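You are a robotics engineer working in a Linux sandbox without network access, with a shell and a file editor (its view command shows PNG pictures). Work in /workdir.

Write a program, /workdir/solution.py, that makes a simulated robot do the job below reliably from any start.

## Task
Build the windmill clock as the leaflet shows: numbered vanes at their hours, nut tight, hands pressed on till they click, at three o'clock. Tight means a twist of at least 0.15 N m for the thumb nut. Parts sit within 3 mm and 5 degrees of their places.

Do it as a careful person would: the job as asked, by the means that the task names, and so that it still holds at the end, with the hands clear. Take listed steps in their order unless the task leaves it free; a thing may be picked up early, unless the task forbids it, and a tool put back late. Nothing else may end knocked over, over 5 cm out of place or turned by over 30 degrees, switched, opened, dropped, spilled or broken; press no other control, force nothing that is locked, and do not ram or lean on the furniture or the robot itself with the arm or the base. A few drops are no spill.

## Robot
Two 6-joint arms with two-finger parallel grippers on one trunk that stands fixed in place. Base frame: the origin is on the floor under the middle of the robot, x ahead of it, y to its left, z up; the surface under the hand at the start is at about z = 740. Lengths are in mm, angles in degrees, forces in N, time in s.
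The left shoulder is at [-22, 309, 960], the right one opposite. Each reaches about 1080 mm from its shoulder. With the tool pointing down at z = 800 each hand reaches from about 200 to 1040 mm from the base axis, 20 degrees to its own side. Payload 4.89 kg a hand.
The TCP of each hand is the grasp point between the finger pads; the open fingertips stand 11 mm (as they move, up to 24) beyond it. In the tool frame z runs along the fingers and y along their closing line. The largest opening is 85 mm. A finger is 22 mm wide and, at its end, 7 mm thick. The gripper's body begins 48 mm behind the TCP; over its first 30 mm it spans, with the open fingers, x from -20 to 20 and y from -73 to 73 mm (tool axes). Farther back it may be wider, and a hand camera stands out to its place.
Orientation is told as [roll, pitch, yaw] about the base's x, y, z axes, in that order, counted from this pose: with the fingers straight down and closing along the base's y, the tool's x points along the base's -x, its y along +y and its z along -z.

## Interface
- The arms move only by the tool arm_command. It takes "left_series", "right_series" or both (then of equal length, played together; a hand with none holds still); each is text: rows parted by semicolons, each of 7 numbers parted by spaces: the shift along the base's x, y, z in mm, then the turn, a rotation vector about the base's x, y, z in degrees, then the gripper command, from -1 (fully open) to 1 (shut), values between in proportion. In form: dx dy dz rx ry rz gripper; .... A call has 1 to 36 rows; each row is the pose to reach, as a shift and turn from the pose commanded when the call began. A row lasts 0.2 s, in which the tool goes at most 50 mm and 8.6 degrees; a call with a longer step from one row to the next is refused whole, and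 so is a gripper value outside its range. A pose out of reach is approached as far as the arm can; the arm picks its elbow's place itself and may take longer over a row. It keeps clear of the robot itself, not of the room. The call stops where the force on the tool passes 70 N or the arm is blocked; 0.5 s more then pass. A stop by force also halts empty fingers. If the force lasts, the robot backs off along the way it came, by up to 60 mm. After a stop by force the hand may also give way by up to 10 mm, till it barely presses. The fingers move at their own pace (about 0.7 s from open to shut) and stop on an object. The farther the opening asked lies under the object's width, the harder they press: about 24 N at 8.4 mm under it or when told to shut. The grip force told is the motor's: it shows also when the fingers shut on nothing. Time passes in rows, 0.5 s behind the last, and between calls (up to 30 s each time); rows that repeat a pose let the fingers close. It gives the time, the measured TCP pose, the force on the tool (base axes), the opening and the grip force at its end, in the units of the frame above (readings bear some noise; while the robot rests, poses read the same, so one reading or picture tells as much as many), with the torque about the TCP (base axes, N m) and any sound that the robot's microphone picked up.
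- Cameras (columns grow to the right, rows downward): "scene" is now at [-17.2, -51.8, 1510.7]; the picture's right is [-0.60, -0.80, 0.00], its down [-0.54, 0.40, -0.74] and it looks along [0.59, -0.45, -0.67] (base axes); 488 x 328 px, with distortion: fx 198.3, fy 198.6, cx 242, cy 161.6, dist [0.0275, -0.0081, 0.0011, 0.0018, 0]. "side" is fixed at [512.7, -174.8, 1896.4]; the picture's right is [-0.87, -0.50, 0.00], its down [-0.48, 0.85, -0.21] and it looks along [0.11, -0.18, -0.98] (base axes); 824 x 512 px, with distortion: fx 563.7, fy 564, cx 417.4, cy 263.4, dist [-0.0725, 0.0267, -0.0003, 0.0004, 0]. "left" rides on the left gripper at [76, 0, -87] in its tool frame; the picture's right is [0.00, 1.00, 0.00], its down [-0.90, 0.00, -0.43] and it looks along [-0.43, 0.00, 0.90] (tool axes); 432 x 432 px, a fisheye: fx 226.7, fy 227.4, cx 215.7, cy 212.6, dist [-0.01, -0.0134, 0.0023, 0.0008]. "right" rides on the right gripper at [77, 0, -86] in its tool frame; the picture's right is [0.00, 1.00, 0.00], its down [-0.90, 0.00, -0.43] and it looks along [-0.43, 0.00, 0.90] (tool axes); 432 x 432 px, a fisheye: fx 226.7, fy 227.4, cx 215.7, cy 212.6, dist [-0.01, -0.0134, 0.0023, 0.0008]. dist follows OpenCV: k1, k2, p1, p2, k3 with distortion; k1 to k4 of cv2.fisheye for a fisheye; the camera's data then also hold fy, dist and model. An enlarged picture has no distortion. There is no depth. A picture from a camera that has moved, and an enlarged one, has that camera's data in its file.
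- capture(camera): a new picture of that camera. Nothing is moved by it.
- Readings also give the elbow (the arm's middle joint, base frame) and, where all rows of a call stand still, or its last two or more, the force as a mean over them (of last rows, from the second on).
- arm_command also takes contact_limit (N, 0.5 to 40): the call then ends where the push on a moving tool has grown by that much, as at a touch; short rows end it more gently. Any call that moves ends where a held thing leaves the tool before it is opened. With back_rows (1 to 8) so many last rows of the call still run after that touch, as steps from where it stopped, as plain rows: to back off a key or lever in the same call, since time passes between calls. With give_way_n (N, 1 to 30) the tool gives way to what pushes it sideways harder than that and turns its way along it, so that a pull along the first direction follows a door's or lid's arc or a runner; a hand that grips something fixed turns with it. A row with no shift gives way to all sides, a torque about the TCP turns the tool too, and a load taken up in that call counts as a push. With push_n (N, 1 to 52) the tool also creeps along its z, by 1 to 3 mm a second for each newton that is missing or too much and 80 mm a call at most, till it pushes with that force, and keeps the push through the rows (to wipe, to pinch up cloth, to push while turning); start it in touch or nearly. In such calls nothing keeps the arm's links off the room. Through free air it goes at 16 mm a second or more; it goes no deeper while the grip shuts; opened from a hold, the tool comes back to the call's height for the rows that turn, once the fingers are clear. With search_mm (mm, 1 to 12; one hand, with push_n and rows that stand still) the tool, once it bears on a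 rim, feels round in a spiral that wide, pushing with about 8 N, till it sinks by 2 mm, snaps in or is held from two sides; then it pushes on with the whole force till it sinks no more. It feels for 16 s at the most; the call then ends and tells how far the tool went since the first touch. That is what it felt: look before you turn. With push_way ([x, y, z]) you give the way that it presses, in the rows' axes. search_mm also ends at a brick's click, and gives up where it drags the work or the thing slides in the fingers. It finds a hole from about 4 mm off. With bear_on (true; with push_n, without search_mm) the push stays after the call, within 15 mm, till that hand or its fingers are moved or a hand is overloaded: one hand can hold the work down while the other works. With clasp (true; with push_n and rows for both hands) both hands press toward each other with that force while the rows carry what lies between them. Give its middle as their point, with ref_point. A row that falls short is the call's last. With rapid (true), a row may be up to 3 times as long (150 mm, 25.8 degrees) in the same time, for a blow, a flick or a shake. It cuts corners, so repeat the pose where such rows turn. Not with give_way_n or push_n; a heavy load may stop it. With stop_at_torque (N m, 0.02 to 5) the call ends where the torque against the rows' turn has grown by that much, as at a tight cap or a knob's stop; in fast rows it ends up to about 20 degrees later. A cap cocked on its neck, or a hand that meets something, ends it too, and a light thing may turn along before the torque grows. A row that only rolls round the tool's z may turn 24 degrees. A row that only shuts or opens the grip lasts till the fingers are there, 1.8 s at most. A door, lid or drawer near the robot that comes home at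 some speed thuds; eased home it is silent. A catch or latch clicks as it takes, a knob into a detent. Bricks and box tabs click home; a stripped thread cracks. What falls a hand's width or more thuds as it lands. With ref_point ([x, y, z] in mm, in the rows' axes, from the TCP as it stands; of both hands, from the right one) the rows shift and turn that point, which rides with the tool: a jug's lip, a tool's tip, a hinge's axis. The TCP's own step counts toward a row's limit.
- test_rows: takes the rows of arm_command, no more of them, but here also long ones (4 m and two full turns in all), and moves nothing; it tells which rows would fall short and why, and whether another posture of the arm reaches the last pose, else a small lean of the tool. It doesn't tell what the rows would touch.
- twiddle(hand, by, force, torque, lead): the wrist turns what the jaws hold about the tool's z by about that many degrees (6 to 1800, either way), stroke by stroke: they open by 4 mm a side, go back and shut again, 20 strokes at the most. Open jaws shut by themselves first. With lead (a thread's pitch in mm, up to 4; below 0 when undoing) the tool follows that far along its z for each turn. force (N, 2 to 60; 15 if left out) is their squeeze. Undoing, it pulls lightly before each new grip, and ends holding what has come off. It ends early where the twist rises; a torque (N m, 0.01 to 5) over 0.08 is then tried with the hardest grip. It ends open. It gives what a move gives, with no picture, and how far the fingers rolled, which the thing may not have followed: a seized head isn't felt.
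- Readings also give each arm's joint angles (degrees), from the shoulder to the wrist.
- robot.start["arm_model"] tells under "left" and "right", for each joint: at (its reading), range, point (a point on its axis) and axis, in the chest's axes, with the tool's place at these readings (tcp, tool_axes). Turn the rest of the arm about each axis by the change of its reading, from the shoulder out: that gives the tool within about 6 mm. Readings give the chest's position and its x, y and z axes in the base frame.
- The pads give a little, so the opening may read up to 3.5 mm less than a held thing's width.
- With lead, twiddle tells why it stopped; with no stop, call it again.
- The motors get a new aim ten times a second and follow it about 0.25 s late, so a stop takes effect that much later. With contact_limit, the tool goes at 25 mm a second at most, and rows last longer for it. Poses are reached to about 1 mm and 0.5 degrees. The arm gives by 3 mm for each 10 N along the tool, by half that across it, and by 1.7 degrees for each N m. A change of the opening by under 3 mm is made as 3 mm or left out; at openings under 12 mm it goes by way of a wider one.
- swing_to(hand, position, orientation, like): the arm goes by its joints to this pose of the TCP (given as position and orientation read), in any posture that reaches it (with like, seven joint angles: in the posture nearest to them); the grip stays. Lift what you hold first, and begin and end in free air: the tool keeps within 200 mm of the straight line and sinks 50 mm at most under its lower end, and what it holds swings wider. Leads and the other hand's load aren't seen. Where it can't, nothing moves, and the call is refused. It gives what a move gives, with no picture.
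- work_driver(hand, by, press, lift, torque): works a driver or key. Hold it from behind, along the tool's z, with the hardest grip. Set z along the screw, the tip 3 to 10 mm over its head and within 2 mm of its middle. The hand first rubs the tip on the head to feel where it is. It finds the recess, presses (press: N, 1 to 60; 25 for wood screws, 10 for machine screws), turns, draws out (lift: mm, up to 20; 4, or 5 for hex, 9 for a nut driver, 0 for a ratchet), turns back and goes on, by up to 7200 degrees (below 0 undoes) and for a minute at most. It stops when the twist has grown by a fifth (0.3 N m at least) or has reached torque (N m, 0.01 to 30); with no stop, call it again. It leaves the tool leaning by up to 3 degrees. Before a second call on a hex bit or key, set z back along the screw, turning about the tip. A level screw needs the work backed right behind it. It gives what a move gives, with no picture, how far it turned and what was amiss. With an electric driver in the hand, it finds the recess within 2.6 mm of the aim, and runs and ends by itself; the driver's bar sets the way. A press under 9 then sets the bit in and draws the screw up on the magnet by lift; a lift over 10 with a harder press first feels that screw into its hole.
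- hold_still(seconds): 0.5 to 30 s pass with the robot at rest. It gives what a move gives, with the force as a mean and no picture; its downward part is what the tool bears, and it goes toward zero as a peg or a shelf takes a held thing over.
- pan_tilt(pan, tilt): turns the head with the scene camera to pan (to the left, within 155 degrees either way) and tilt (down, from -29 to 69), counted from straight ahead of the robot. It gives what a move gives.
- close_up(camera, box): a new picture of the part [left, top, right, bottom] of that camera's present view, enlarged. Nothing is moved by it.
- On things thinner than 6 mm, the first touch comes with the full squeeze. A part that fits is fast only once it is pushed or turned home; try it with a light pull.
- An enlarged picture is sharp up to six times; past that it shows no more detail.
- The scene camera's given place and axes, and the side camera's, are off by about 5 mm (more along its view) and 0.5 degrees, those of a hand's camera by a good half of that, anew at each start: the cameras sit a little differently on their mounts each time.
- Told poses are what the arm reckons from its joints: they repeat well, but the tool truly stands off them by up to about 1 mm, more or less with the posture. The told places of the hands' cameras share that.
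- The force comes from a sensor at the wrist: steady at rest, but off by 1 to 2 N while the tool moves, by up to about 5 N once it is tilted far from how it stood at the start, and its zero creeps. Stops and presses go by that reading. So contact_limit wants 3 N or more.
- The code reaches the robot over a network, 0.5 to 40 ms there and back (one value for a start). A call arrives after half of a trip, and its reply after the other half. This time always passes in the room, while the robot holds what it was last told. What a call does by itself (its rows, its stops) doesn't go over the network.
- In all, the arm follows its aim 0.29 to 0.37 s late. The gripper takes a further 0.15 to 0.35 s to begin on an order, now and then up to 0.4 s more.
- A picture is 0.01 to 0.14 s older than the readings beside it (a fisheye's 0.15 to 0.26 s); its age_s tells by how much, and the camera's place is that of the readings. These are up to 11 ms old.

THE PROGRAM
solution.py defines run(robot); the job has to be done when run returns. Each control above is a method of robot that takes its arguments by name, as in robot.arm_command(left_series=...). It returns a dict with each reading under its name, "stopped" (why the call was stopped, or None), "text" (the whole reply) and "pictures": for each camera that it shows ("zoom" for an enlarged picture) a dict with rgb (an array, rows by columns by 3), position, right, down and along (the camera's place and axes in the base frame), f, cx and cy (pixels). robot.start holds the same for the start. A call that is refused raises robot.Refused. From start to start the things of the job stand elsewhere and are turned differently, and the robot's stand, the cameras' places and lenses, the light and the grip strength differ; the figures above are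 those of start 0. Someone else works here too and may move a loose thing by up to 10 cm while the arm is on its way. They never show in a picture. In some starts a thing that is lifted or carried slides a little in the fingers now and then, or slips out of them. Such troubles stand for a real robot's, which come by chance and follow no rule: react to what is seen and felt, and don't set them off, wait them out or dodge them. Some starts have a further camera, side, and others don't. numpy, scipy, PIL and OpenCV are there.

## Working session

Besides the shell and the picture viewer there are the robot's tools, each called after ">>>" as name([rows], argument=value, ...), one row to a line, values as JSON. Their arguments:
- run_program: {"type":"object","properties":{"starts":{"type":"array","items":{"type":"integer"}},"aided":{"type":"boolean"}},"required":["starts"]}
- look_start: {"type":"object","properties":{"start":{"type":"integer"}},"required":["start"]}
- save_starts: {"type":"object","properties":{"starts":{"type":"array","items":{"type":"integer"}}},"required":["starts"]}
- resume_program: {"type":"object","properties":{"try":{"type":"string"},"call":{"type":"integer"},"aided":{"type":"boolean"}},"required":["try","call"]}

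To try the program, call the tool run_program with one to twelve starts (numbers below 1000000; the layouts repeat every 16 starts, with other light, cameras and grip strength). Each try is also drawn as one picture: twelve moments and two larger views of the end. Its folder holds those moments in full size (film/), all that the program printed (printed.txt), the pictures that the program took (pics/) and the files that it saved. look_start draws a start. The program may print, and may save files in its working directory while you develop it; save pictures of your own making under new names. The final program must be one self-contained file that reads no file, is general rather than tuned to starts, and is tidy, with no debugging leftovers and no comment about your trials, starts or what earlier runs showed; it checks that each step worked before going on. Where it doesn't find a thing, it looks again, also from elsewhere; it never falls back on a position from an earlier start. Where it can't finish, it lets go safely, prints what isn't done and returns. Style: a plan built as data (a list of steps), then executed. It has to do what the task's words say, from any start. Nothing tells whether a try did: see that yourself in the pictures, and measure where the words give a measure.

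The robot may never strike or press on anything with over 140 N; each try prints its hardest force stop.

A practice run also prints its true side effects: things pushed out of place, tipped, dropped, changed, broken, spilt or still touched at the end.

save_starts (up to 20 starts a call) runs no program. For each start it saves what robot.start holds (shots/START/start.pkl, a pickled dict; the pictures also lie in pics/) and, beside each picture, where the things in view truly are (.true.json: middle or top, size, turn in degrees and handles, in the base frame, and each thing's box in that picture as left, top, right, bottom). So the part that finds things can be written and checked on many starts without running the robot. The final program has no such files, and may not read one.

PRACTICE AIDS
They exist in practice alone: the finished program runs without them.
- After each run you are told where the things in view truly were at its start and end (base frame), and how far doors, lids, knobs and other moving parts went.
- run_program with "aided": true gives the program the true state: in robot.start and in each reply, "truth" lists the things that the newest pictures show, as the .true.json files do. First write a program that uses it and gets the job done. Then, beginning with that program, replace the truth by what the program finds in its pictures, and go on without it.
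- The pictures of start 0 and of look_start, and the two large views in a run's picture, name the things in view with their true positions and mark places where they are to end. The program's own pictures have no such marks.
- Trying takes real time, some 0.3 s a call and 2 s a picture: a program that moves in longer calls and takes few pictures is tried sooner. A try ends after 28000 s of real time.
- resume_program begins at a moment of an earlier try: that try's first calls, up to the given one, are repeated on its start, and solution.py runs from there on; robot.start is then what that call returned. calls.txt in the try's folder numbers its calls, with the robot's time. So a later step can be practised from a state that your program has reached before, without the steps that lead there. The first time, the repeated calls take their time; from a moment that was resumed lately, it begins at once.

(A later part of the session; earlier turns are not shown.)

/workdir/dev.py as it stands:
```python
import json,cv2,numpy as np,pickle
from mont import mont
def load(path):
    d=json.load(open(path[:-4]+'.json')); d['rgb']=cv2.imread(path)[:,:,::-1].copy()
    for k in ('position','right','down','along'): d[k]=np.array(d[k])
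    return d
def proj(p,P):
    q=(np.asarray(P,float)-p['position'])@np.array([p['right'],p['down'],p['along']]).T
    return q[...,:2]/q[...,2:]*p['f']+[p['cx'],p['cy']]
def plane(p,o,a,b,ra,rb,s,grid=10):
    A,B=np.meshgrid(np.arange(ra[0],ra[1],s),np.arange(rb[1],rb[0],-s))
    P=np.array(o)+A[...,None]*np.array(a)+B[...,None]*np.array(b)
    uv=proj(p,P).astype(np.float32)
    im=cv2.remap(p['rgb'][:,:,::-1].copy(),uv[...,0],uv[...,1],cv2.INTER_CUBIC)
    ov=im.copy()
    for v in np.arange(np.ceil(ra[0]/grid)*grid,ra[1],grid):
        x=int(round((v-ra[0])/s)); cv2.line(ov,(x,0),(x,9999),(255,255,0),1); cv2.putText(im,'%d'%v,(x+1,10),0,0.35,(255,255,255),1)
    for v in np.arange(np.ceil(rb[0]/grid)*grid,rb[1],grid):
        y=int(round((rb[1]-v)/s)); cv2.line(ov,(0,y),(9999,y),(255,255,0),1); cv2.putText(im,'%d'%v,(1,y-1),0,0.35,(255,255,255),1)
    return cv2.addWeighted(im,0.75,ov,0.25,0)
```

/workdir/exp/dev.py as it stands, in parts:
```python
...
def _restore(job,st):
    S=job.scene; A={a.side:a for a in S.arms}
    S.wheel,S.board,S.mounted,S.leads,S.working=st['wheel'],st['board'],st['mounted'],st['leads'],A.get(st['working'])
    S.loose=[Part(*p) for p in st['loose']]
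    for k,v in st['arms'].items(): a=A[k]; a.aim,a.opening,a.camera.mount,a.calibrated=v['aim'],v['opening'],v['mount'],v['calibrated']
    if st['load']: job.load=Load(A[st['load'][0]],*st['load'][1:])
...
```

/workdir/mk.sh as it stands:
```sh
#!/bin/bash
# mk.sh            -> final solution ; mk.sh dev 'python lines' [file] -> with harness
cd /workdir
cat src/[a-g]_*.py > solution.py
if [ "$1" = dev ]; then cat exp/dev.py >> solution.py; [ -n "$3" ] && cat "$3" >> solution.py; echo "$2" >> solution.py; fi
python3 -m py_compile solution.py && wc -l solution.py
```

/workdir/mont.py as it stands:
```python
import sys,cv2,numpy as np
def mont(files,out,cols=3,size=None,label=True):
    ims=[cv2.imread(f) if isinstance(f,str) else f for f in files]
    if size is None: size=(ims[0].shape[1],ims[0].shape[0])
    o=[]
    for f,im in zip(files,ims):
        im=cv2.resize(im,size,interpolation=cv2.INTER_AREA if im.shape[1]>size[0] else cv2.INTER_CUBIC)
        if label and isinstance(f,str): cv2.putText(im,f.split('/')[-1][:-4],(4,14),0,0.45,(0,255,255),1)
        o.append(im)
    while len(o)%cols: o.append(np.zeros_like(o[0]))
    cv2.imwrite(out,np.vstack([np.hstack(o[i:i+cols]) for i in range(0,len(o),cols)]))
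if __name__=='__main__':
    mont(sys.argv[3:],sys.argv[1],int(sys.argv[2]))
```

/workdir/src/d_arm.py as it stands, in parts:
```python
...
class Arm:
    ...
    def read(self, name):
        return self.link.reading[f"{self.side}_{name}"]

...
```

```bash
cd /workdir && cat src/f_planner.py
```

```text
# ---------------------------------------------------------------- how to hold and where to put

RELEASE = 9            # the fingers open by this much to let a part go


def cheapest(costs, allowed):
    """The index of the least finite cost that is allowed, or None."""
    for flat in np.argsort(costs, axis=None)[:np.isfinite(costs).sum()]:
        index = np.unravel_index(flat, costs.shape)
        if allowed(*index):
            return index
    return None


class Planner:
    """Chooses parts, arms and grasps, places to set a part down, and the way there."""

    RELAY = 70.0       # the cost of setting a part down on its way and taking it anew
    LIFT = 35.0

    def __init__(self, scene):
        self.scene = scene
        self.failures = []     # tool poses at which a grasp went wrong

    def obstacles(self, but=None):
        scene = self.scene
        clock = apply(scene.wheel, np.vstack([scene.clock.points, (0, 0, SPINDLE_TOP)]))
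        return np.vstack([clock] + [part.points for part in scene.loose if part is not but])

    def efforts(self, tools, lift):
        """What the tool poses cost each arm; infinite if they, or the poses lift higher, are out of reach."""
        return np.array([np.where(arm.reaches(shift(z=lift) @ tools), self.scene.strain(arm, tools), np.inf)
                         for arm in self.scene.arms]) + 0.2 * lean(tools)

    def penalties(self, tools):
        """A cost for poses much like those that have been tried in vain."""
        return sum(12 * (norm((tools - failed)[..., :3, :] * (40, 40, 40, 1), axis=(-2, -1)) < 14)
                   for failed in self.failures)

    def is_clear(self, tool, widths, obstacles):
        """Whether the hand keeps off the obstacles and the ground at these openings."""
        near = apply(inv(tool), obstacles[norm(obstacles - tool[:3, 3], axis=1) < 170])
        return (CAMERA_HOUSING.clearance(near) > 8
                and self.scene.heights(apply(tool, CAMERA_HOUSING.points), 10).min() > 15
                and all(self.scene.heights(apply(tool, gripper(width).points), 1.5).min() > -0.3
                        and gripper(width).clearance(near) > 1.0 for width in widths))

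    def seats(self, kind, hour):
        """The poses in which the part is at its place."""
        return np.array([self.scene.wheel @ seat(kind, hour) @ turn(z=yaw)
                         for yaw in range(0, 360, MODELS[kind].symmetry)])

    def seating(self, kind, hour, tools):
        """The tool poses at the seats for these tools in the part's frame, and their costs by arm."""
        poses = self.seats(kind, hour)[:, None] @ tools
        costs = self.efforts(poses, MODELS[kind].rise)
        return poses, np.where(lean(poses) <= MODELS[kind].most_lean, costs, np.inf)

    def choose(self, kind, hour):
        """The part, arm and grasp that are best for this place, and whether they do without a relay."""
        scene, model = self.scene, MODELS[kind]
        parts = [part for part in scene.loose if part.kind == kind]
        picks = np.array([part.pose for part in parts])[:, None] @ model.tools
        puts, put_costs = self.seating(kind, hour, model.tools)
        costs = self.efforts(picks, self.LIFT) + model.costs
        costs += np.array([6 * (arm is not scene.working) for arm in scene.arms])[:, None, None]
        costs += np.array([0.02 * norm(part.middle - puts[0, 0, :3, 3]) - 100 * scene.on_wheel(part)
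                           for part in parts])[:, None]
        costs += self.penalties(picks)
        costs = costs[:, :, None] + np.insert(put_costs, len(puts), self.RELAY, axis=1)[:, None]
        obstacles = [self.obstacles(but=part) for part in parts]

        @functools.lru_cache(None)
        def can_pick(p, g):
            return self.is_clear(picks[p, g], (model.grasps[g].width, model.grasps[g].opening), obstacles[p])

        def allowed(_, p, s, g):
            width = model.grasps[g].width
            return can_pick(p, g) and (s == len(puts) or self.is_clear(puts[s, g], [width + RELEASE], obstacles[p]))

        choice = cheapest(costs, allowed)
        if choice is None:
            return parts[0], None, None, False
        a, p, s, g = choice
        return parts[p], scene.arms[a], model.grasps[g], s < len(puts)

    def raking(self, part):
        """An arm, a pose for its shut fingers behind the part, and a stroke that draws it toward the wheel."""
        scene, options, fingers = self.scene, [], gripper(0).points
        homeward = unit((scene.wheel[:3, 3] - part.middle)[:2])
        for yaw, pitch in itertools.product(range(0, 360, 15), range(-42, 43, 6)):
            for sign in (1, -1):
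                frame = level(*part.middle, yaw)
                outline = apply(inv(frame), part.points)
                back = (-sign * outline[abs(outline[:, 1]) < 14, 0]).max() + 17 + 0.2 * abs(pitch)
                tool = frame @ shift(-sign * back) @ tilted_tool(0, pitch) @ shift(z=-fingertip(0))
                way = sign * frame[:3, 0]
                options.append((shift(z=1.5 - scene.heights(apply(tool, fingers), 2).min()) @ tool, 70 * way,
                                60 * (1 - way[:2] @ homeward)))
        tools, strokes, costs = map(np.array, zip(*options))
        costs = costs + self.efforts(tools, self.LIFT) + self.penalties(tools)
        costs += self.efforts(np.array([shift(*stroke) @ tool for tool, stroke in zip(tools, strokes)]), self.LIFT)
        obstacles = self.obstacles()
        choice = cheapest(costs, lambda _, k: self.is_clear(tools[k], [0], obstacles))
        if choice is None:
            raise Trouble(f"the {part.kind} lies out of reach")
        return scene.arms[choice[0]], tools[choice[1]], strokes[choice[1]]

    def rim_grasp(self, arm):
        """A tool pose with the wheel's rim between the fingers, on the side toward this arm."""
        wheel = self.scene.wheel
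        toward = np.degrees(np.arctan2(*apply(inv(wheel), arm.base)[1::-1]))
        tools = np.array([wheel @ turn(z=toward + aside) @ level(109.7, 0, 6 + fingertip(16), yaw) @ DOWN
                          for aside in (0, 15, -15, 30, -30) for yaw in (90, -90)])
        costs = self.efforts(tools, self.LIFT)[self.scene.arms.index(arm)] + np.arange(len(tools))
        obstacles = self.obstacles()
        choice = cheapest(costs, lambda k: self.is_clear(tools[k], [34], obstacles))
        if choice is None:
            raise Trouble("the wheel's rim cannot be grasped")
        return tools[choice]

    def best_seat(self, load):
        """The seat that the arm comes to most easily with its load."""
        _, costs = self.seating(load.kind, load.hour, inv(load.hold)[None])
        seats = self.seats(load.kind, load.hour)
        turns = [abs(wrapped(heading(each) - heading(load.pose))) for each in seats]
        return seats[np.argmin(costs[self.scene.arms.index(load.arm), :, 0].clip(0, 1e3) + 0.02 * np.array(turns))]

    def free_spot(self, load):
        """A free place on the board where the load can be set down, and taken anew for its seat."""
        scene, model, tool = self.scene, MODELS[load.kind], load.stance @ inv(load.hold)
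        middle = Part(load.kind, np.eye(4)).middle * (1, 1, 0)
        spots = np.array([level(x, y, 0, yaw) @ shift(*-middle) for x in range(-140, 141, 20)
                          for y in range(-420, 421, 20) for yaw in range(0, 360, 30)])
        outlines = model.shape.points[::4] @ spots[:, :2, :3].transpose(0, 2, 1) + spots[:, None, :2, 3]
        costs = self.efforts(scene.board @ spots @ tool, self.LIFT)[scene.arms.index(load.arm)]
        usable = np.isfinite(costs) & (abs(outlines) < BOARD_SIZE / 2 - 8).all(axis=(1, 2))
        obstacles = apply(inv(scene.board), self.obstacles())[:, :2]
        room = KDTree(obstacles).query(outlines[usable], distance_upper_bound=30)[0].min(1).clip(0, 30)
        spots, costs = scene.board @ spots[usable][room > 8], (costs[usable] + 2 * (30 - room))[room > 8]
        costs += 0.02 * norm(spots[:, :3, 3] - load.pose[:3, 3], axis=1)
        plain = abs(model.tools[:, 2, 1]) < 0.01
        seating = self.seating(load.kind, load.hour, model.tools[plain])[1].min(1) + model.costs[plain]
        onward = self.efforts(spots[:, None] @ model.tools[plain], self.LIFT) + seating[:, None]
        width, obstacles = round(load.arm.width), self.obstacles()
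        choice = cheapest(costs + onward.min(axis=(0, 2), initial=2 * self.RELAY),
                          lambda k: self.is_clear(spots[k] @ tool, [width + RELEASE], obstacles))
        if choice is None:
            raise Trouble(f"there is no room to set the {load.kind} down")
        return spots[choice]

    def route(self, load, target):
        """Tool poses up to the target that keep the load low, yet clear of all that it passes over."""
        arm, obstacles = load.arm, self.obstacles()
        tree = KDTree(obstacles[:, :2])
        moving = np.vstack([apply(load.hold, MODELS[load.kind].shape.points[::2]),
                            gripper(round(arm.width)).points[::2], CAMERA_HOUSING.points])
        line, lifts = [arm.aim] + arm.line(arm.aim, target, 25), []
        for pose in line:
            points = apply(pose, moving)
            floors = [obstacles[near, 2].max(initial=self.scene.board[2, 3] + 10)
                      for near in tree.query_ball_point(points[:, :2], 26)]
            lifts.append(pose[2, 3] + max((np.array(floors) + 9 - points[:, 2]).max(), 0))
        heights = [max(lifts[max(k - 1, 0):k + 2]) for k in range(len(line))]
        return [arm.within_reach(shift(z=z - pose[2, 3]) @ pose) for pose, z in zip(line, heights)] + [target]
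```

```bash
cd /workdir && cat src/g_job.py; cat exp/dev.py
```

```text
# ---------------------------------------------------------------- the work

class Load:
    """A part in an arm's fingers, meant for this hour; hold is its pose in the tool frame."""

    def __init__(self, arm, kind, hour, hold):
        self.arm, self.kind, self.hour, self.hold, self.width = arm, kind, hour, hold, arm.width

    @property
    def pose(self):
        return self.arm.pose @ self.hold

    @property
    def stance(self):
        """The part's pose as it first touches flat ground, with the fingertips level."""
        tool = inv(self.hold)
        closing = tool[:3, 1]
        levelled = turn(*unit(np.cross((0, 0, 1), closing)) * np.degrees(np.arcsin(closing[2])))
        points = np.vstack([MODELS[self.kind].shape.points, apply(tool, gripper(round(self.width)).points)])
        return shift(z=-apply(levelled, points)[:, 2].min()) @ levelled

    @property
    def is_lost(self):
        return self.arm.width < 0.55 * self.width


class Job:
    """The steps of the plan and the moves that they are made of."""

    TRIES = 7
    STANDOFF = 45.0    # the hand looks at a part from this far before its grasp
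    MOST_DRAW = 40.0   # the frame is drawn no farther than this, unless neither arm reaches it then
    BEARING = 4.5      # aiming this much too low makes the arm press with about 9 N
    TIGHT = 0.15       # N m
    FIRM_PUSH = 32.0   # N

    def __init__(self, robot):
        self.link = Link(robot)
        self.scene = Scene(self.link)
        self.planner = Planner(self.scene)
        self.load = None

    # ------------------------------------------------------------ taking and carrying

    def approach(self, kind, hour):
        """Brings open fingers over a part of this kind, until it is seen to lie as was thought."""
        for _ in range(6):
            self.scene.find(kind)
            part, arm, grasp, direct = self.planner.choose(kind, hour)
            if grasp is None:
                self.rake(part)
                continue
            if not arm.calibrated:
                self.scene.calibrate(arm)
            arm.opening = grasp.opening
            self.scene.travel(arm, arm.within_reach(part.pose @ grasp.tool @ shift(z=-self.STANDOFF)))
            seen = self.scene.examine(part, arm)
            if seen and seen.kind == kind and abs(difference(seen.pose, part.pose)).max() < 2.5:
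                return seen, arm, grasp, direct
        raise Trouble(f"the {kind} is not seen well enough to be grasped")

    def rake(self, part):
        """Draws a part that cannot be grasped where it lies toward the wheel, with shut fingers."""
        arm, tool, stroke = self.planner.raking(part)
        arm.opening = 0
        self.scene.travel(arm, shift(z=25) @ tool)
        self.planner.failures.append(tool)
        if not arm.move(tool, step=4, contact_limit=5):
            arm.move(shift(*stroke) @ tool, step=5, contact_limit=8)
        arm.move(shift(*-0.05 * stroke) @ arm.aim, shift(z=30) @ arm.aim)
        self.scene.loose.remove(part)
        self.scene.leads.append(part.middle)

    def take(self, kind, hour):
        """Picks up a part of this kind. Tells whether the grasp is fit for its seat."""
        part, arm, grasp, direct = self.approach(kind, hour)
        tool = part.pose @ grasp.tool
        arm.move(tool @ shift(z=-24))
        arm.move(tool, step=5, contact_limit=7)
        if norm(difference(tool, arm.pose)[:3]) < 3:
            arm.set_opening(0)
        if abs(arm.width - grasp.width) > 4:
            self.planner.failures.append(tool)
            arm.set_opening(grasp.opening)
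            arm.move(arm.within_reach(tool @ shift(z=-self.STANDOFF)))
            raise Trouble(f"the fingers did not get hold of the {kind}")
        self.scene.loose.remove(part)
        self.load = Load(arm, kind, hour, inv(arm.pose) @ part.pose)
        return direct

    def carry(self, pose):
        """Brings the load to this pose."""
        load = self.load
        if load.arm.move(*self.planner.route(load, pose @ inv(load.hold))) or load.is_lost:
            raise Trouble(f"the {load.kind} slipped or met something on its way")

    def measure_load(self, also=np.empty((0, 3))):
        """Finds how the load sits in the fingers. Returns the picture, which also shows these points."""
        load, shape = self.load, MODELS[self.load.kind].shape
        points = apply(load.pose, shape.points)
        pictures = [load.arm.picture(np.vstack([around(points, 8), also]))]
        match = fit(shape, load.pose, pictures, FLAT, 5)
        if match.score < 0.8:
            slid = [load.arm.pose @ shift(x, 0, z) @ turn(y=pitch) @ load.hold
                    for x in (0, -8, 8) for z in (0, 4) for pitch in (0, -12, 12)]
            other = best_of(fit(shape, guess, pictures, FREE, 5) for guess in slid)
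            match = other if other.score > match.score + 0.06 else match
        if match.score < 0.45:
            raise Trouble(f"the {load.kind} is not seen in the fingers")
        load.hold = inv(load.arm.pose) @ match.pose
        return pictures

    def let_go(self):
        """Opens the fingers and draws back. Returns the part as it should lie now."""
        load, self.load = self.load, None
        part, arm = Part(load.kind, load.pose), load.arm
        arm.set_opening(max(arm.width, load.width) + RELEASE)
        arm.move(arm.aim @ shift(z=-15), arm.within_reach(arm.aim @ shift(z=-self.STANDOFF)))
        return part

    def set_down(self):
        """Lays the load on a free place of the board."""
        load, spot = self.load, self.planner.free_spot(self.load)
        self.carry(shift(z=18) @ spot @ load.stance)
        load.arm.move(shift(z=-6) @ spot @ load.stance @ inv(load.hold), step=3, contact_limit=4)
        self.let_go()
        self.scene.loose.append(Part(load.kind, spot))

    # ------------------------------------------------------------ seating

    def bring(self, kind, hour):
        """Fetches a part and lines it up over its seat. Returns the seat in the wheel's frame."""
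        for other in [part.kind for part in self.scene.loose if part.kind != kind and self.scene.on_wheel(part)]:
            self.take(other, 12)
            self.set_down()
        for _ in range(4):
            if self.take(kind, hour):
                goal = inv(self.scene.wheel) @ self.planner.best_seat(self.load)
                self.carry(self.scene.wheel @ shift(z=MODELS[kind].rise) @ goal)
                self.line_up(goal)
                return goal
            self.set_down()
        raise Trouble(f"the {kind} cannot be brought to its place")

    def line_up(self, goal):
        """Holds the load right over its seat, by pictures that show both."""
        scene, load, model = self.scene, self.load, MODELS[self.load.kind]
        for _ in range(4):
            pictures = self.measure_load(box(scene.wheel @ shift(z=20), 60, 60, 0))
            scene.track_wheel(pictures, model.shape.at(load.pose))
            tool = scene.wheel @ shift(z=model.rise) @ goal @ inv(load.hold)
            if not load.arm.reaches(tool, 2, 174) or lean(tool) > model.most_lean + 4:
                raise Trouble(f"the {load.kind} sits askew in the fingers")
            if abs(difference(tool, load.arm.pose)).max() < 1.5:
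                return
            load.arm.move(tool)
        raise Trouble(f"the {load.kind} does not stay in line with its place")

    def lower(self, goal, force):
        """Lowers the load on to its seat until it bears. Returns how high over the seat it is."""
        load, seated = self.load, self.scene.wheel @ goal
        tool = seated @ inv(load.hold)
        load.arm.move(shift(z=load.pose[2, 3] - seated[2, 3] - 1) @ tool, shift(z=-1.5) @ tool,
                      step=3, contact_limit=force)
        if load.is_lost:
            raise Trouble(f"the {load.kind} slipped out of the fingers")
        return load.pose[2, 3] - seated[2, 3]

    def settle(self, goal, leeway):
        """Lowers the load to within the leeway of its seat, lining it up anew if it catches."""
        for _ in range(3):
            if self.lower(goal, 9) < leeway:
                return
            self.load.arm.move(self.scene.wheel @ shift(z=MODELS[self.load.kind].rise) @ goal @ inv(self.load.hold))
            self.line_up(goal)
        raise Trouble(f"the {self.load.kind} does not go down on its place")

    def look_at_seat(self, arm, part):
        """Returns a picture of the part on the wheel, and takes the wheel's pose from it."""
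        scene = self.scene
        pictures = [arm.picture(np.vstack([around(part.points, 10), box(scene.wheel @ shift(z=20), 70, 70, 0)]))]
        scene.track_wheel(pictures, part.model.shape.at(part.pose))
        return pictures

    def release(self, rise=0.0):
        """Lets go of the load, which counts as loose until it is seen on its seat, or by rise above it."""
        scene, arm, hour = self.scene, self.load.arm, self.load.hour
        part = self.let_go()
        scene.loose.append(part)
        if not scene.is_seated(part.kind, hour, self.look_at_seat(arm, part), rise):
            raise Trouble(f"the {part.kind} does not sit on its place")
        scene.loose.remove(part)

    # ------------------------------------------------------------ turning and pressing

    def wring(self, arm, grip, twist):
        """Grips the nut, bears down so that the frame cannot turn along, twists and opens again."""
        arm.move(grip)
        arm.set_opening(0)
        try:
            if abs(arm.width - 26.5) > 3:
                raise Trouble("the fingers did not get hold of the nut")
            arm.move(shift(z=-self.BEARING) @ grip, step=2.5)
            return twist(arm)
        finally:
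            arm.move(shift(z=self.BEARING) @ arm.aim)
            arm.set_opening(38)

    def run_down(self, arm):
        """Turns the nut as far as the wrist goes. Tells whether it met its seat."""
        return arm.move(shift(z=-THREAD_PITCH * 300 / 360) @ arm.aim @ turn(z=300), stop_at_torque=0.15)

    def nip_up(self, arm):
        """Turns the nut by degrees until it is well tight. Returns the twist that it has borne."""
        zero, twists = arm.read("torque")[2], [0, 0]
        while twists[-2] < 2 * self.TIGHT - 0.04 and len(twists) < 18:
            arm.move(arm.aim @ turn(z=3))
            twists = sorted(twists + [arm.read("torque")[2] - zero])
        return twists[-2]

    def push_home(self, arm, floor):
        """Pushes straight down until a click is heard, as long as the TCP stays over the floor."""
        self.link.heard, start = "", arm.aim
        for depth in np.arange(2, 24, 2):
            arm.move(shift(z=-depth) @ start)
            if self.link.clicked or arm.read("wrist_force")[2] > self.FIRM_PUSH or arm.pose[2, 3] < floor:
                break
        arm.move(shift(z=arm.pose[2, 3] - start[2, 3]) @ start)
        return self.link.clicked

    # ------------------------------------------------------------ the steps

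    def look_round(self, *_):
        self.scene.spot_wheel()
        for station in self.scene.STATIONS[:2]:
            self.scene.survey(*station)

    def draw_frame_near(self, *_):
        """Draws the frame a little nearer by its rim, if an upright hand does not reach over the spindle."""
        scene = self.scene

        def shortfall(arm):
            return arm.SPARE_REACH + 2 - arm.posture(scene.wheel @ shift(z=110) @ DOWN).spare

        scene.find("nut")
        nut = next(part for part in scene.loose if part.kind == "nut")
        arm = min(scene.arms, key=lambda arm: (max(shortfall(arm), self.MOST_DRAW), norm(nut.middle - arm.base)))
        if shortfall(arm) > 0:
            tool, arm.opening = self.planner.rim_grasp(arm), 34
            draw = shift(*(shortfall(arm) + 2) * unit((arm.base - scene.wheel[:3, 3]) * (1, 1, 0)))
            scene.travel(arm, shift(z=35) @ tool)
            if not arm.move(tool, step=5, contact_limit=7):
                arm.set_opening(0)
                arm.move(draw @ tool, step=4)
                arm.set_opening(34)
            arm.move(shift(z=35) @ arm.aim)
            scene.find_wheel()
            if shortfall(arm) > 2:
                raise Trouble("the frame did not come along")

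    def set_vane(self, kind, hour):
        self.settle(self.bring(kind, hour), 6.0)
        self.release()
        self.scene.mounted.append((kind, hour))

    def check_vanes(self, *_):
        """Looks the vanes over; one that has left its seat is set again in the next attempt."""
        scene = self.scene
        for action, kind, hour in PLAN:
            if action == "set_vane" and (kind, hour) not in scene.mounted:
                self.set_vane(kind, hour)
        amiss = scene.amiss()
        if amiss:
            scene.mounted = [place for place in scene.mounted if place not in amiss]
            scene.leads.append(scene.wheel[:3, 3])
            raise Trouble(f"not on their seats: {amiss}")

    def set_cover(self, kind, hour):
        self.settle(self.bring(kind, hour), 12.0)
        self.release()
        self.scene.mounted.append((kind, hour))

    def start_nut(self, kind, hour):
        self.settle(self.bring(kind, hour), THREAD_LENGTH + 3)
        self.release(THREAD_LENGTH)

    def tighten_nut(self, kind, hour):
        scene = self.scene
        nut = Part(kind, scene.wheel @ seat(kind, hour))
        grip = nut.pose @ shift(z=2.8 + fingertip(26)) @ DOWN
        arm = max(scene.arms, key=lambda arm: (min(arm.posture(grip).spare, arm.SPARE_REACH), arm is scene.working))
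        grip, arm.opening = grip @ turn(z=arm.posture(grip).roll - 155), 38
        scene.travel(arm, shift(z=30) @ grip)
        twist = 0.0
        for _ in range(12):
            if twist < self.TIGHT + 0.04 and self.wring(arm, grip, self.run_down):
                twist = self.wring(arm, grip, self.nip_up)
        arm.move(arm.within_reach(shift(z=35) @ arm.aim))
        if twist < self.TIGHT + 0.04 or not scene.is_seated(kind, hour, self.look_at_seat(arm, nut)):
            raise Trouble("the nut is not tight on the cover")
        scene.mounted.append((kind, hour))
        print(f"The nut is tight: it bore {twist:.2f} N m.")

    def press_hand(self, kind, hour):
        goal = self.bring(kind, hour)
        self.settle(goal, 3.0)
        arm = self.load.arm
        clicked = self.push_home(arm, arm.pose[2, 3] - 3)
        self.let_go()
        self.scene.mounted.append((kind, hour))

    def check_clock(self, *_):
        amiss = self.scene.amiss()
        if amiss:
            raise Trouble(f"not on their seats: {amiss}")

    # ------------------------------------------------------------ going through the plan

    def free_hand(self):
        if self.load and self.load.is_lost:
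            self.scene.leads.append(self.let_go().middle)
        elif self.load:
            self.set_down()

    def recover(self):
        """Frees the hand after a step went wrong, and takes a fresh look at the wheel."""
        self.free_hand()
        if self.scene.wheel is not None:
            self.scene.find_wheel()

    def attempt(self, step):
        """Tries a step until it has worked, or too often."""
        for attempt in range(self.TRIES):
            try:
                if attempt:
                    self.recover()
                getattr(self, step.action)(step.kind, step.hour)
                return True
            except Trouble as trouble:
                print(f"{describe(step)}: {trouble}")
        return False

    def withdraw(self):
        """Lets go of what is still held and takes both hands clear of the work."""
        for move in (self.free_hand, *(functools.partial(self.scene.park, arm) for arm in self.scene.arms)):
            try:
                move()
            except Trouble as trouble:
                print(f"withdrawing: {trouble}")


def describe(step):
    return step.action.replace("_", " ") + (f" ({step.kind} at {step.hour})" if step.kind else "")


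def run(robot):
    job, steps = Job(robot), list(PLAN)
    while steps and job.attempt(steps[0]):
        steps.pop(0)
    job.withdraw()
    print("Not done: " + ", ".join(map(describe, steps)) if steps else "The clock is built.")


# ======================= development harness (not part of the solution)
import time as _time, pickle as _pickle, traceback as _tb, sys as _sys, json as _json, os as _os
_LOG=open('log.txt','w',buffering=1); _META=[]; _STATES={}; _T0=_time.time()
def ps(T): return '[%.1f %.1f %.1f | yaw %.1f lean %.1f]'%(*T[:3,3],heading(T),lean(T))
def pd(v): return '('+' '.join('%.1f'%x for x in v)+')'
def log(*a): print(*a,file=_LOG)
class Spy:
    def __init__(s, robot, n=0):
        s._r=robot; s.start=robot.start; s.Refused=robot.Refused; s.last=robot.start; s.n=n
    def __getattr__(s, name):
        f=getattr(s._r,name)
        def call(**kw):
            fr=_sys._getframe(1); names=[]
            while fr and len(names)<40: names.append(fr.f_code.co_name); fr=fr.f_back
            tag='<'.join([n for n in names if n not in ('call','follow','move','picture','<lambda>','<listcomp>','wrapper','travel','<genexpr>')][:2])
            try: r=f(**kw)
            except s.Refused as e: log('REFUSED',name,tag,e); raise
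            s.n+=1
            if name in ('close_up','capture'):
                d=dict(list(r['pictures'].values())[0]); d.pop('rgb'); c=kw['camera']; d.update(cam=c,tag=tag,box=kw.get('box'),call=s.n)
                if c in ('left','right'):
                    spin=Rotation.from_euler('xyz',s.last[c+'_orientation'],degrees=True).as_matrix()
                    d.update(tool=rigid(spin,s.last[c+'_position'])@DOWN,width=s.last[c+'_width'])
                    d['mount']=[a.camera.mount for a in _JOB.scene.arms if a.side==c][0]
                    d.update(wheel=_JOB.scene.wheel,board=_JOB.scene.board,mounted=list(_JOB.scene.mounted),loose=[(p.kind,p.pose) for p in _JOB.scene.loose],
                             load=_JOB.load and (_JOB.load.kind,_JOB.load.hold))
                _META.append(d); log('#%d'%s.n,'pic',c,tag)
            else:
                s.last=r; h=kw.get('hand') or ('left' if 'left_series' in kw else 'right' if 'right_series' in kw else (_JOB.scene.working.side if _JOB.scene.working else 'right'))
                opts={k:v for k,v in kw.items() if not k.endswith('series') and k!='hand'}
                if name!='hold_still' or r.get('heard') or r['stopped'] or 'nut' in tag or 'press' in tag:
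                    log('#%d'%s.n,'t%.0f/%.0f'%(r['t'],_time.time()-_T0),name[:4],h[0],tag,opts or '',pd(r[h+'_position']),pd(r[h+'_orientation']),'w',r[h+'_width'],'F',pd(r.get(h+'_mean force',r[h+'_wrist_force'])),'Mz',r[h+'_torque'][2],
                        r.get('heard') or '',('STOP '+r['stopped'][:150]) if r['stopped'] else '')
                extra=[l for l in r['text'].split('\n') if not any(l.startswith(k) for k in ('left','right','t:','chest','head','heard','stopped'))]
                if extra and any(extra): log('   text:',' / '.join(extra)[:500])
            return r
        return call
_fit=fit
def fit(shape,guess,pictures,slack,reach,others=Shape(),calibrate=False):
    m=_fit(shape,guess,pictures,slack,reach,others,calibrate); who=_sys._getframe(1).f_code.co_name
    if who=='<genexpr>': who=_sys._getframe(2).f_code.co_name
    if who in ('measure_load','track_wheel','is_seated','survey'): log('     fit',who,len(shape.points),'%.2f'%m.score,ps(m.pose),pd(difference(m.pose,guess)))
    return m
def _wrap(cls,name,show):
    f=getattr(cls,name)
    def wrapper(self,*a,**k):
        t=_time.process_time(); r=f(self,*a,**k); log('  ==',name,show(self,a,r),'cpu %.1f'%(_time.process_time()-t)); return r
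    setattr(cls,name,wrapper)
_wrap(Scene,'survey',lambda s,a,r:(a,[(p.kind,ps(p.pose),round(p.score,2)) for p in s.loose]))
_wrap(Scene,'examine',lambda s,a,r:r and (r.kind,ps(r.pose),round(r.score,2),pd(difference(r.pose,a[0].pose))))
_wrap(Scene,'calibrate',lambda s,a,r:(ps(s.wheel),pd(difference(a[0].camera.mount,np.eye(4)))))
_wrap(Scene,'find_wheel',lambda s,a,r:ps(s.wheel))
_wrap(Planner,'choose',lambda s,a,r:r[2] and (a,ps(r[0].pose),r[1].side,ps(r[2].tool),r[2].cost,r[2].width,r[2].opening,r[3]))
_wrap(Planner,'free_spot',lambda s,a,r:ps(r))
_wrap(Job,'lower',lambda s,a,r:'%.1f'%r)
def _state(job):
    S=job.scene
    return dict(wheel=S.wheel,board=S.board,mounted=list(S.mounted),loose=[(p.kind,p.pose,p.score) for p in S.loose],leads=list(S.leads),working=S.working and S.working.side,
        arms={a.side:dict(aim=a.aim,opening=a.opening,mount=a.camera.mount,calibrated=a.calibrated) for a in S.arms},
        load=job.load and (job.load.arm.side,job.load.kind,job.load.hour,job.load.hold))
def _restore(job,st):
    S=job.scene; A={a.side:a for a in S.arms}
    S.wheel,S.board,S.mounted,S.leads,S.working=st['wheel'],st['board'],st['mounted'],st['leads'],A.get(st['working'])
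    S.loose=[Part(*p) for p in st['loose']]
    for k,v in st['arms'].items(): a=A[k]; a.aim,a.opening,a.camera.mount,a.calibrated=v['aim'],v['opening'],v['mount'],v['calibrated']
    if st['load']: job.load=Load(A[st['load'][0]],*st['load'][1:])
def checkpoint(job,index):
    spy=job.link.robot; _STATES[spy.n]=dict(_state(job),index=index,reading={k:v for k,v in spy.last.items() if k!='pictures'})
    _pickle.dump(dict(states=_STATES,meta=_META,start=spy.start),open('dev.pkl','wb'))
STOP_AT=None; RESUME=None; EXPERIMENT=None
def run(robot):
    global _JOB
    index=0
    if RESUME:
        old=_pickle.load(open('/workdir/runs/%s/dev.pkl'%RESUME[0],'rb')); st=old['states'][RESUME[1]]
        spy=Spy(robot,RESUME[1]); spy.start=old['start']; job=_JOB=Job(spy); spy.last=job.link.reading=st['reading']; _restore(job,st); index=st['index']
    else:
        spy=Spy(robot); job=_JOB=Job(spy)
    try:
        if EXPERIMENT: EXPERIMENT(job)
        else:
            while index<len(PLAN) and PLAN[index].action!=STOP_AT:
                checkpoint(job,index); log('STEP',index,describe(PLAN[index]),'call',spy.n)
                if not job.attempt(PLAN[index]): break
                index+=1
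            checkpoint(job,index); log('END',index,'call',spy.n)
            if index==len(PLAN) or PLAN[index].action!=STOP_AT: job.withdraw()
    except BaseException: print(_tb.format_exc()[-700:]); log(_tb.format_exc())
    checkpoint(job,index) if spy.n not in _STATES else None
    print('reached step',index,'of',len(PLAN),'calls',spy.n,'t',spy.last['t'],'real',int(_time.time()-_T0))
_print=print
def print(*a,**k):
    _print(*a,**k)
    if 'file' not in k: _print('PRINT',*a,file=_LOG)
_wrap(Planner,'raking',lambda s,a,r:(r[0].side,ps(r[1]),pd(r[2])))
_wrap(Scene,'amiss',lambda s,a,r:r)
_wrap(Job,'nip_up',lambda s,a,r:r)
```

```bash
cd /workdir && ls runs | tail -30; grep -h "^STEP\|^END\|^MARK" runs/018_start2/log.txt | tail -4; grep -h "^STEP\|^END\|^MARK" runs/026_start2/log.txt | tail; cat lab.py; ls tmp exp; cat exp/x5.py
```

```text
012_start13
012_start14
012_start3
012_start8
013_start8
014_start8
015_start0
015_start13
016_start1
016_start10
016_start2
016_start4
016_start5
016_start6
016_start7
016_start9
017_start9
018_start0
018_start2
018_start6
018_start9
019_start9
020_start2
021_start2
022_start2
023_start2
024_start2
025_start2
026_start2
027_start2
STEP 11 set vane (plain at 11) call 220
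STEP 12 check clock call 246
STEP 13 set cover (cover at 12) call 246
END 14 call 264
MARK tight call 424
import pickle,json,time,glob,sys
from mont import mont
def load(*names):
    g={}
    exec(compile(''.join(open(f'/workdir/src/{n}.py').read() for n in names),'sol','exec'),g); return g
globals().update({k:v for k,v in load('a_head','b_shapes','c_vision').items() if not k.startswith('__')})
class Cam:
    def __init__(s,mount=np.eye(4)): s.mount=mount
def pic(d,cam):
    hand=gripper(d['width']).at(d['tool']) if 'tool' in d else Shape()
    p=Picture(d,cam,hand); p.rgb=d['rgb']; return p
def overlay(p,items,k=2,others=Shape()):
    im=cv2.resize(p.rgb[:,:,::-1],None,fx=k,fy=k,interpolation=cv2.INTER_CUBIC)
    for shape,pose in items:
        P,_=shape.edges(apply(inv(pose),p.place[:3,3])); P=apply(pose,P); P=P[p.shows(P)&~others.hides(P,p.place[:3,3])]
        for u in p.project(P): cv2.circle(im,(int((u[0]*k+(k-1)/2)*16),int((u[1]*k+(k-1)/2)*16)),14,(0,255,0),-1,cv2.LINE_AA,4)
    return im
def ps(T): return '[%.1f %.1f %.1f | yaw %.1f lean %.1f]'%(*T[:3,3],heading(T),lean(T))
G=load('a_head','b_shapes','c_vision','d_arm','e_scene','f_planner','g_job'); globals().update({k:v for k,v in G.items() if not k.startswith('__')})
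class FakeRobot:
    def __init__(s,n): s.start=pickle.load(open(f'/workdir/shots/{n%16}/start.pkl','rb'))
def truth(n):
    T={}
    for f in glob.glob(f'/workdir/shots/{n%16}/pics/*.true.json'):
        for t in json.load(open(f))['things']: T[(t['name'],tuple(t['centre']))]=t
    return list(T.values())
NAMES={'plain vane':'plain','number three vane':'III','number six vane':'VI','number nine vane':'IX','hub cover':'cover','thumb nut':'nut','hour hand':'hour hand','minute hand':'minute hand'}
def rundata(run): return pickle.load(open(f'/workdir/runs/{run}/dev.pkl','rb'))
def runpic(run,call,D=None):
    D=D or rundata(run); d=dict([m for m in D['meta'] if m['call']==call][0])
    files=sorted(glob.glob(f'/workdir/runs/{run}/pics/*_zoom.png'),key=lambda f:int(f.split('/')[-1].split('_')[0]))[-len(D['meta']):]
    d['rgb']=cv2.imread(files[[m['call'] for m in D['meta']].index(call)])[:,:,::-1].copy()
    p=pic(d,Cam(d.get('mount',np.eye(4)))); p.d=d; return p
def clock_of(mounted): return FRAME+joined(MODELS[k].shape.at(seat(k,h)) for k,h in mounted)
def sheet(ims,cols=3,size=520,out='/workdir/tmp/a.png'):
    ims=[cv2.copyMakeBorder(cv2.resize(i,None,fx=size/max(i.shape[:2]),fy=size/max(i.shape[:2]),interpolation=cv2.INTER_AREA),0,size,0,size,0)[:size,:size] for i in ims]
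    ims+=[0*ims[0]]*(-len(ims)%cols)
    cv2.imwrite(out,np.vstack([np.hstack(ims[k:k+cols]) for k in range(0,len(ims),cols)]))
def auto(p,k=2):
    d=p.d; items=[]; others=Shape()
    if d.get('load'): items.append((MODELS[d['load'][0]].shape,d['tool']@d['load'][1])); others=items[0][0].at(items[0][1])
    im=overlay(p,items+[(MODELS[k_].shape,T) for k_,T in d['loose']],k)
    im2=overlay(p,[(clock_of(d['mounted']),d['wheel'])],k,others)
    m=(im2[...,1]>200)&(im2[...,0]<80)&(im2[...,2]<80); im[m]=(255,255,0)
    return im
exp:
dev.py
e1.py
e2.py
e3.py
e4.py
e5.py
e6.py
e7.py
e8.py
e9.py
lib0.py
s1.py
spy.py
x1.py
x2.py
x3.py
x4.py
x5.py

tmp:
a.png
cal.pkl
ed.py
layouts.pkl
m0.png
m1.png
mount8.pkl
p1.py
p2.py
par.pkl
src_bak1
t1.py
t2.py
t3.py
t4.py
t5.py
t6.py
t7.py
t8.py
t9.py
v.py
w1.py
w2.py
def EXPERIMENT(job):
    S=job.scene; L=job.link; load=job.load; arm=load.arm
    def roll(angle,pace,sink=0,**kw):
        n=int(np.ceil(abs(angle)/pace)); s=arm.aim
        return arm.follow([nudged(s,np.array([0,0,-sink,0,0,-angle])*k/n) for k in range(1,n+1)],**kw,**({'rapid':True} if pace>8 else {}))
    def wheel():
        pics=[arm.picture(box(S.wheel@shift(z=20),110,110,0))]
        m=_fit(S.clock,S.wheel,pics,FLAT,5); return '%.2f %s'%(m.score,pd(difference(m.pose,S.wheel)))
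    def mz():
        v=[]
        for _ in range(3): L.call('hold_still',seconds=0.5); v.append(arm.read('torque')[2])
        return v
    arm.set_opening(36); arm.move(shift(z=1.5)@arm.aim); print('zero',mz(),arm.read('position')); arm.set_opening(0); print('shut',mz(),arm.read('position'),arm.read('grasp_force'))
    arm.move(shift(z=-5.5)@arm.aim,step=2); print('pressed',mz(),arm.read('position'),arm.read('mean force'))
    for k in range(16):
        roll(3,3); v=mz()
        print(k,arm.read('position'),arm.read('orientation')[2],arm.read('mean force'),'Mz',v,L.heard.strip(),wheel() if k%2 else '')
        if np.mean(v)>0.36: break
    arm.set_opening(36)
    arm.move(shift(z=40)@arm.aim)
    job.load=None
    pics=[arm.picture(box(S.wheel@shift(z=20),60,60,20))]
    print('nut seated',S.is_seated('nut',12,pics)); S.mounted.append(('nut',12))
    checkpoint(job,16); log('MARK tight call',L.robot.n)
```

View /workdir/start0/pics/000_side.png

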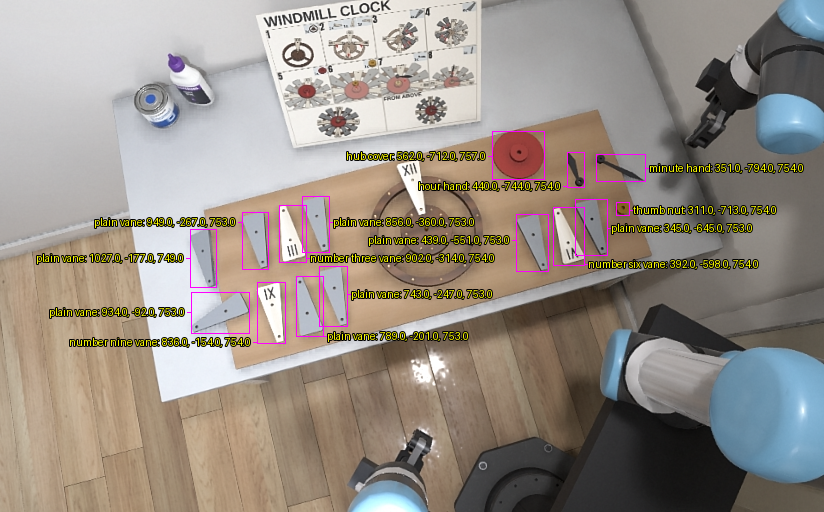

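```bash
cd /workdir && python3 - <<'E'
exec(open('/workdir/tmp/ed.py').read())
s=open('exp/dev.py').read()
s=s.replace("_restore(job,st); index=st['index']","_restore(job,st); index=RESUME[2] if len(RESUME)>2 else st['index']")
open('exp/dev.py','w').write(s)
E
./mk.sh dev 'RESUME=("018_start2",264,15)'; cat tmp/ed.py
```

```text
1647 solution.py
def sub(f,a,b,n=1):
    s=open(f).read(); assert s.count(a)>=1,(f,a); open(f,'w').write(s.replace(a,b) if n==0 else s.replace(a,b,n))
def between(f,a,b,new):
    s=open(f).read(); i=s.index(a); j=s.index(b,i); open(f,'w').write(s[:i]+new+s[j:])
A,B,C,D,E,F,G=['/workdir/src/'+n+'.py' for n in ('a_head','b_shapes','c_vision','d_arm','e_scene','f_planner','g_job')]
```

>>> resume_program(try="runs/018_start2", call=264)

```text
start 2: the program ran to its end; ended at 756 s after 198 calls; force stops 0; side effects: none; picture: runs/028_start2/film.png
truly, at the start (base frame, mm): plain vane middle [700.0, -180.0, 753.0], turned -90.0 degrees; plain vane middle [700.0, 250.0, 753.0], turned -90.0 degrees; number three vane middle [860.0, 316.0, 754.0], turned 90.0 degrees; plain vane middle [700.0, -312.0, 753.0], turned -90.0 degrees; plain vane middle [700.0, 316.0, 753.0], turned 90.0 degrees; number six vane middle [700.0, -246.0, 754.0], turned 90.0 degrees; plain vane middle [700.0, 448.0, 753.0], turned 90.0 degrees; plain vane middle [860.0, 250.0, 753.0], turned -90.0 degrees; number nine vane middle [700.0, 382.0, 754.0], turned -90.0 degrees; plain vane middle [860.0, 382.0, 753.0], turned -90.0 degrees; plain vane middle [970.0, 510.0, 748.0], turned -159.0 degrees; hub cover middle [844.0, -214.0, 757.0], turned -179.0 degrees; thumb nut middle [699.0, -411.0, 754.0], turned 28.0 degrees; hour hand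 middle [838.0, -315.0, 754.0], turned 0.0 degrees; minute hand middle [894.0, -428.0, 745.0], turned -95.0 degrees; clock frame middle [802.0, 35.0, 787.0], turned -90.0 degrees
truly, at the end (base frame, mm): plain vane middle [864.0, -8.0, 773.0], turned -120.0 degrees; plain vane middle [738.0, -41.0, 773.0], turned 150.0 degrees; number three vane middle [784.0, -54.0, 774.0], turned 180.0 degrees; plain vane middle [831.0, 118.0, 773.0], turned -30.0 degrees; plain vane middle [704.0, -7.0, 773.0], turned 120.0 degrees; number six vane middle [692.0, 39.0, 774.0], turned 90.0 degrees; plain vane middle [705.0, 85.0, 773.0], turned 60.0 degrees; plain vane middle [830.0, -42.0, 773.0], turned -150.0 degrees; number nine vane middle [786.0, 130.0, 774.0], turned 0.0 degrees; plain vane middle [739.0, 118.0, 773.0], turned 30.0 degrees; plain vane middle [865.0, 84.0, 773.0], turned -60.0 degrees; hub cover middle [784.0, 39.0, 786.0], turned -154.0 degrees; thumb nut middle [785.0, 39.0, 799.0], turned 4.0 degrees; hour hand middle [784.0, 6.0, 811.0], turned -90.0 degrees; minute hand middle [834.0, 37.0, 822.0], turned -91.0 degrees
The nut is tight: it bore 0.29 N m.
reached step 20 of 20 calls 462 t 755.9 real 950
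```

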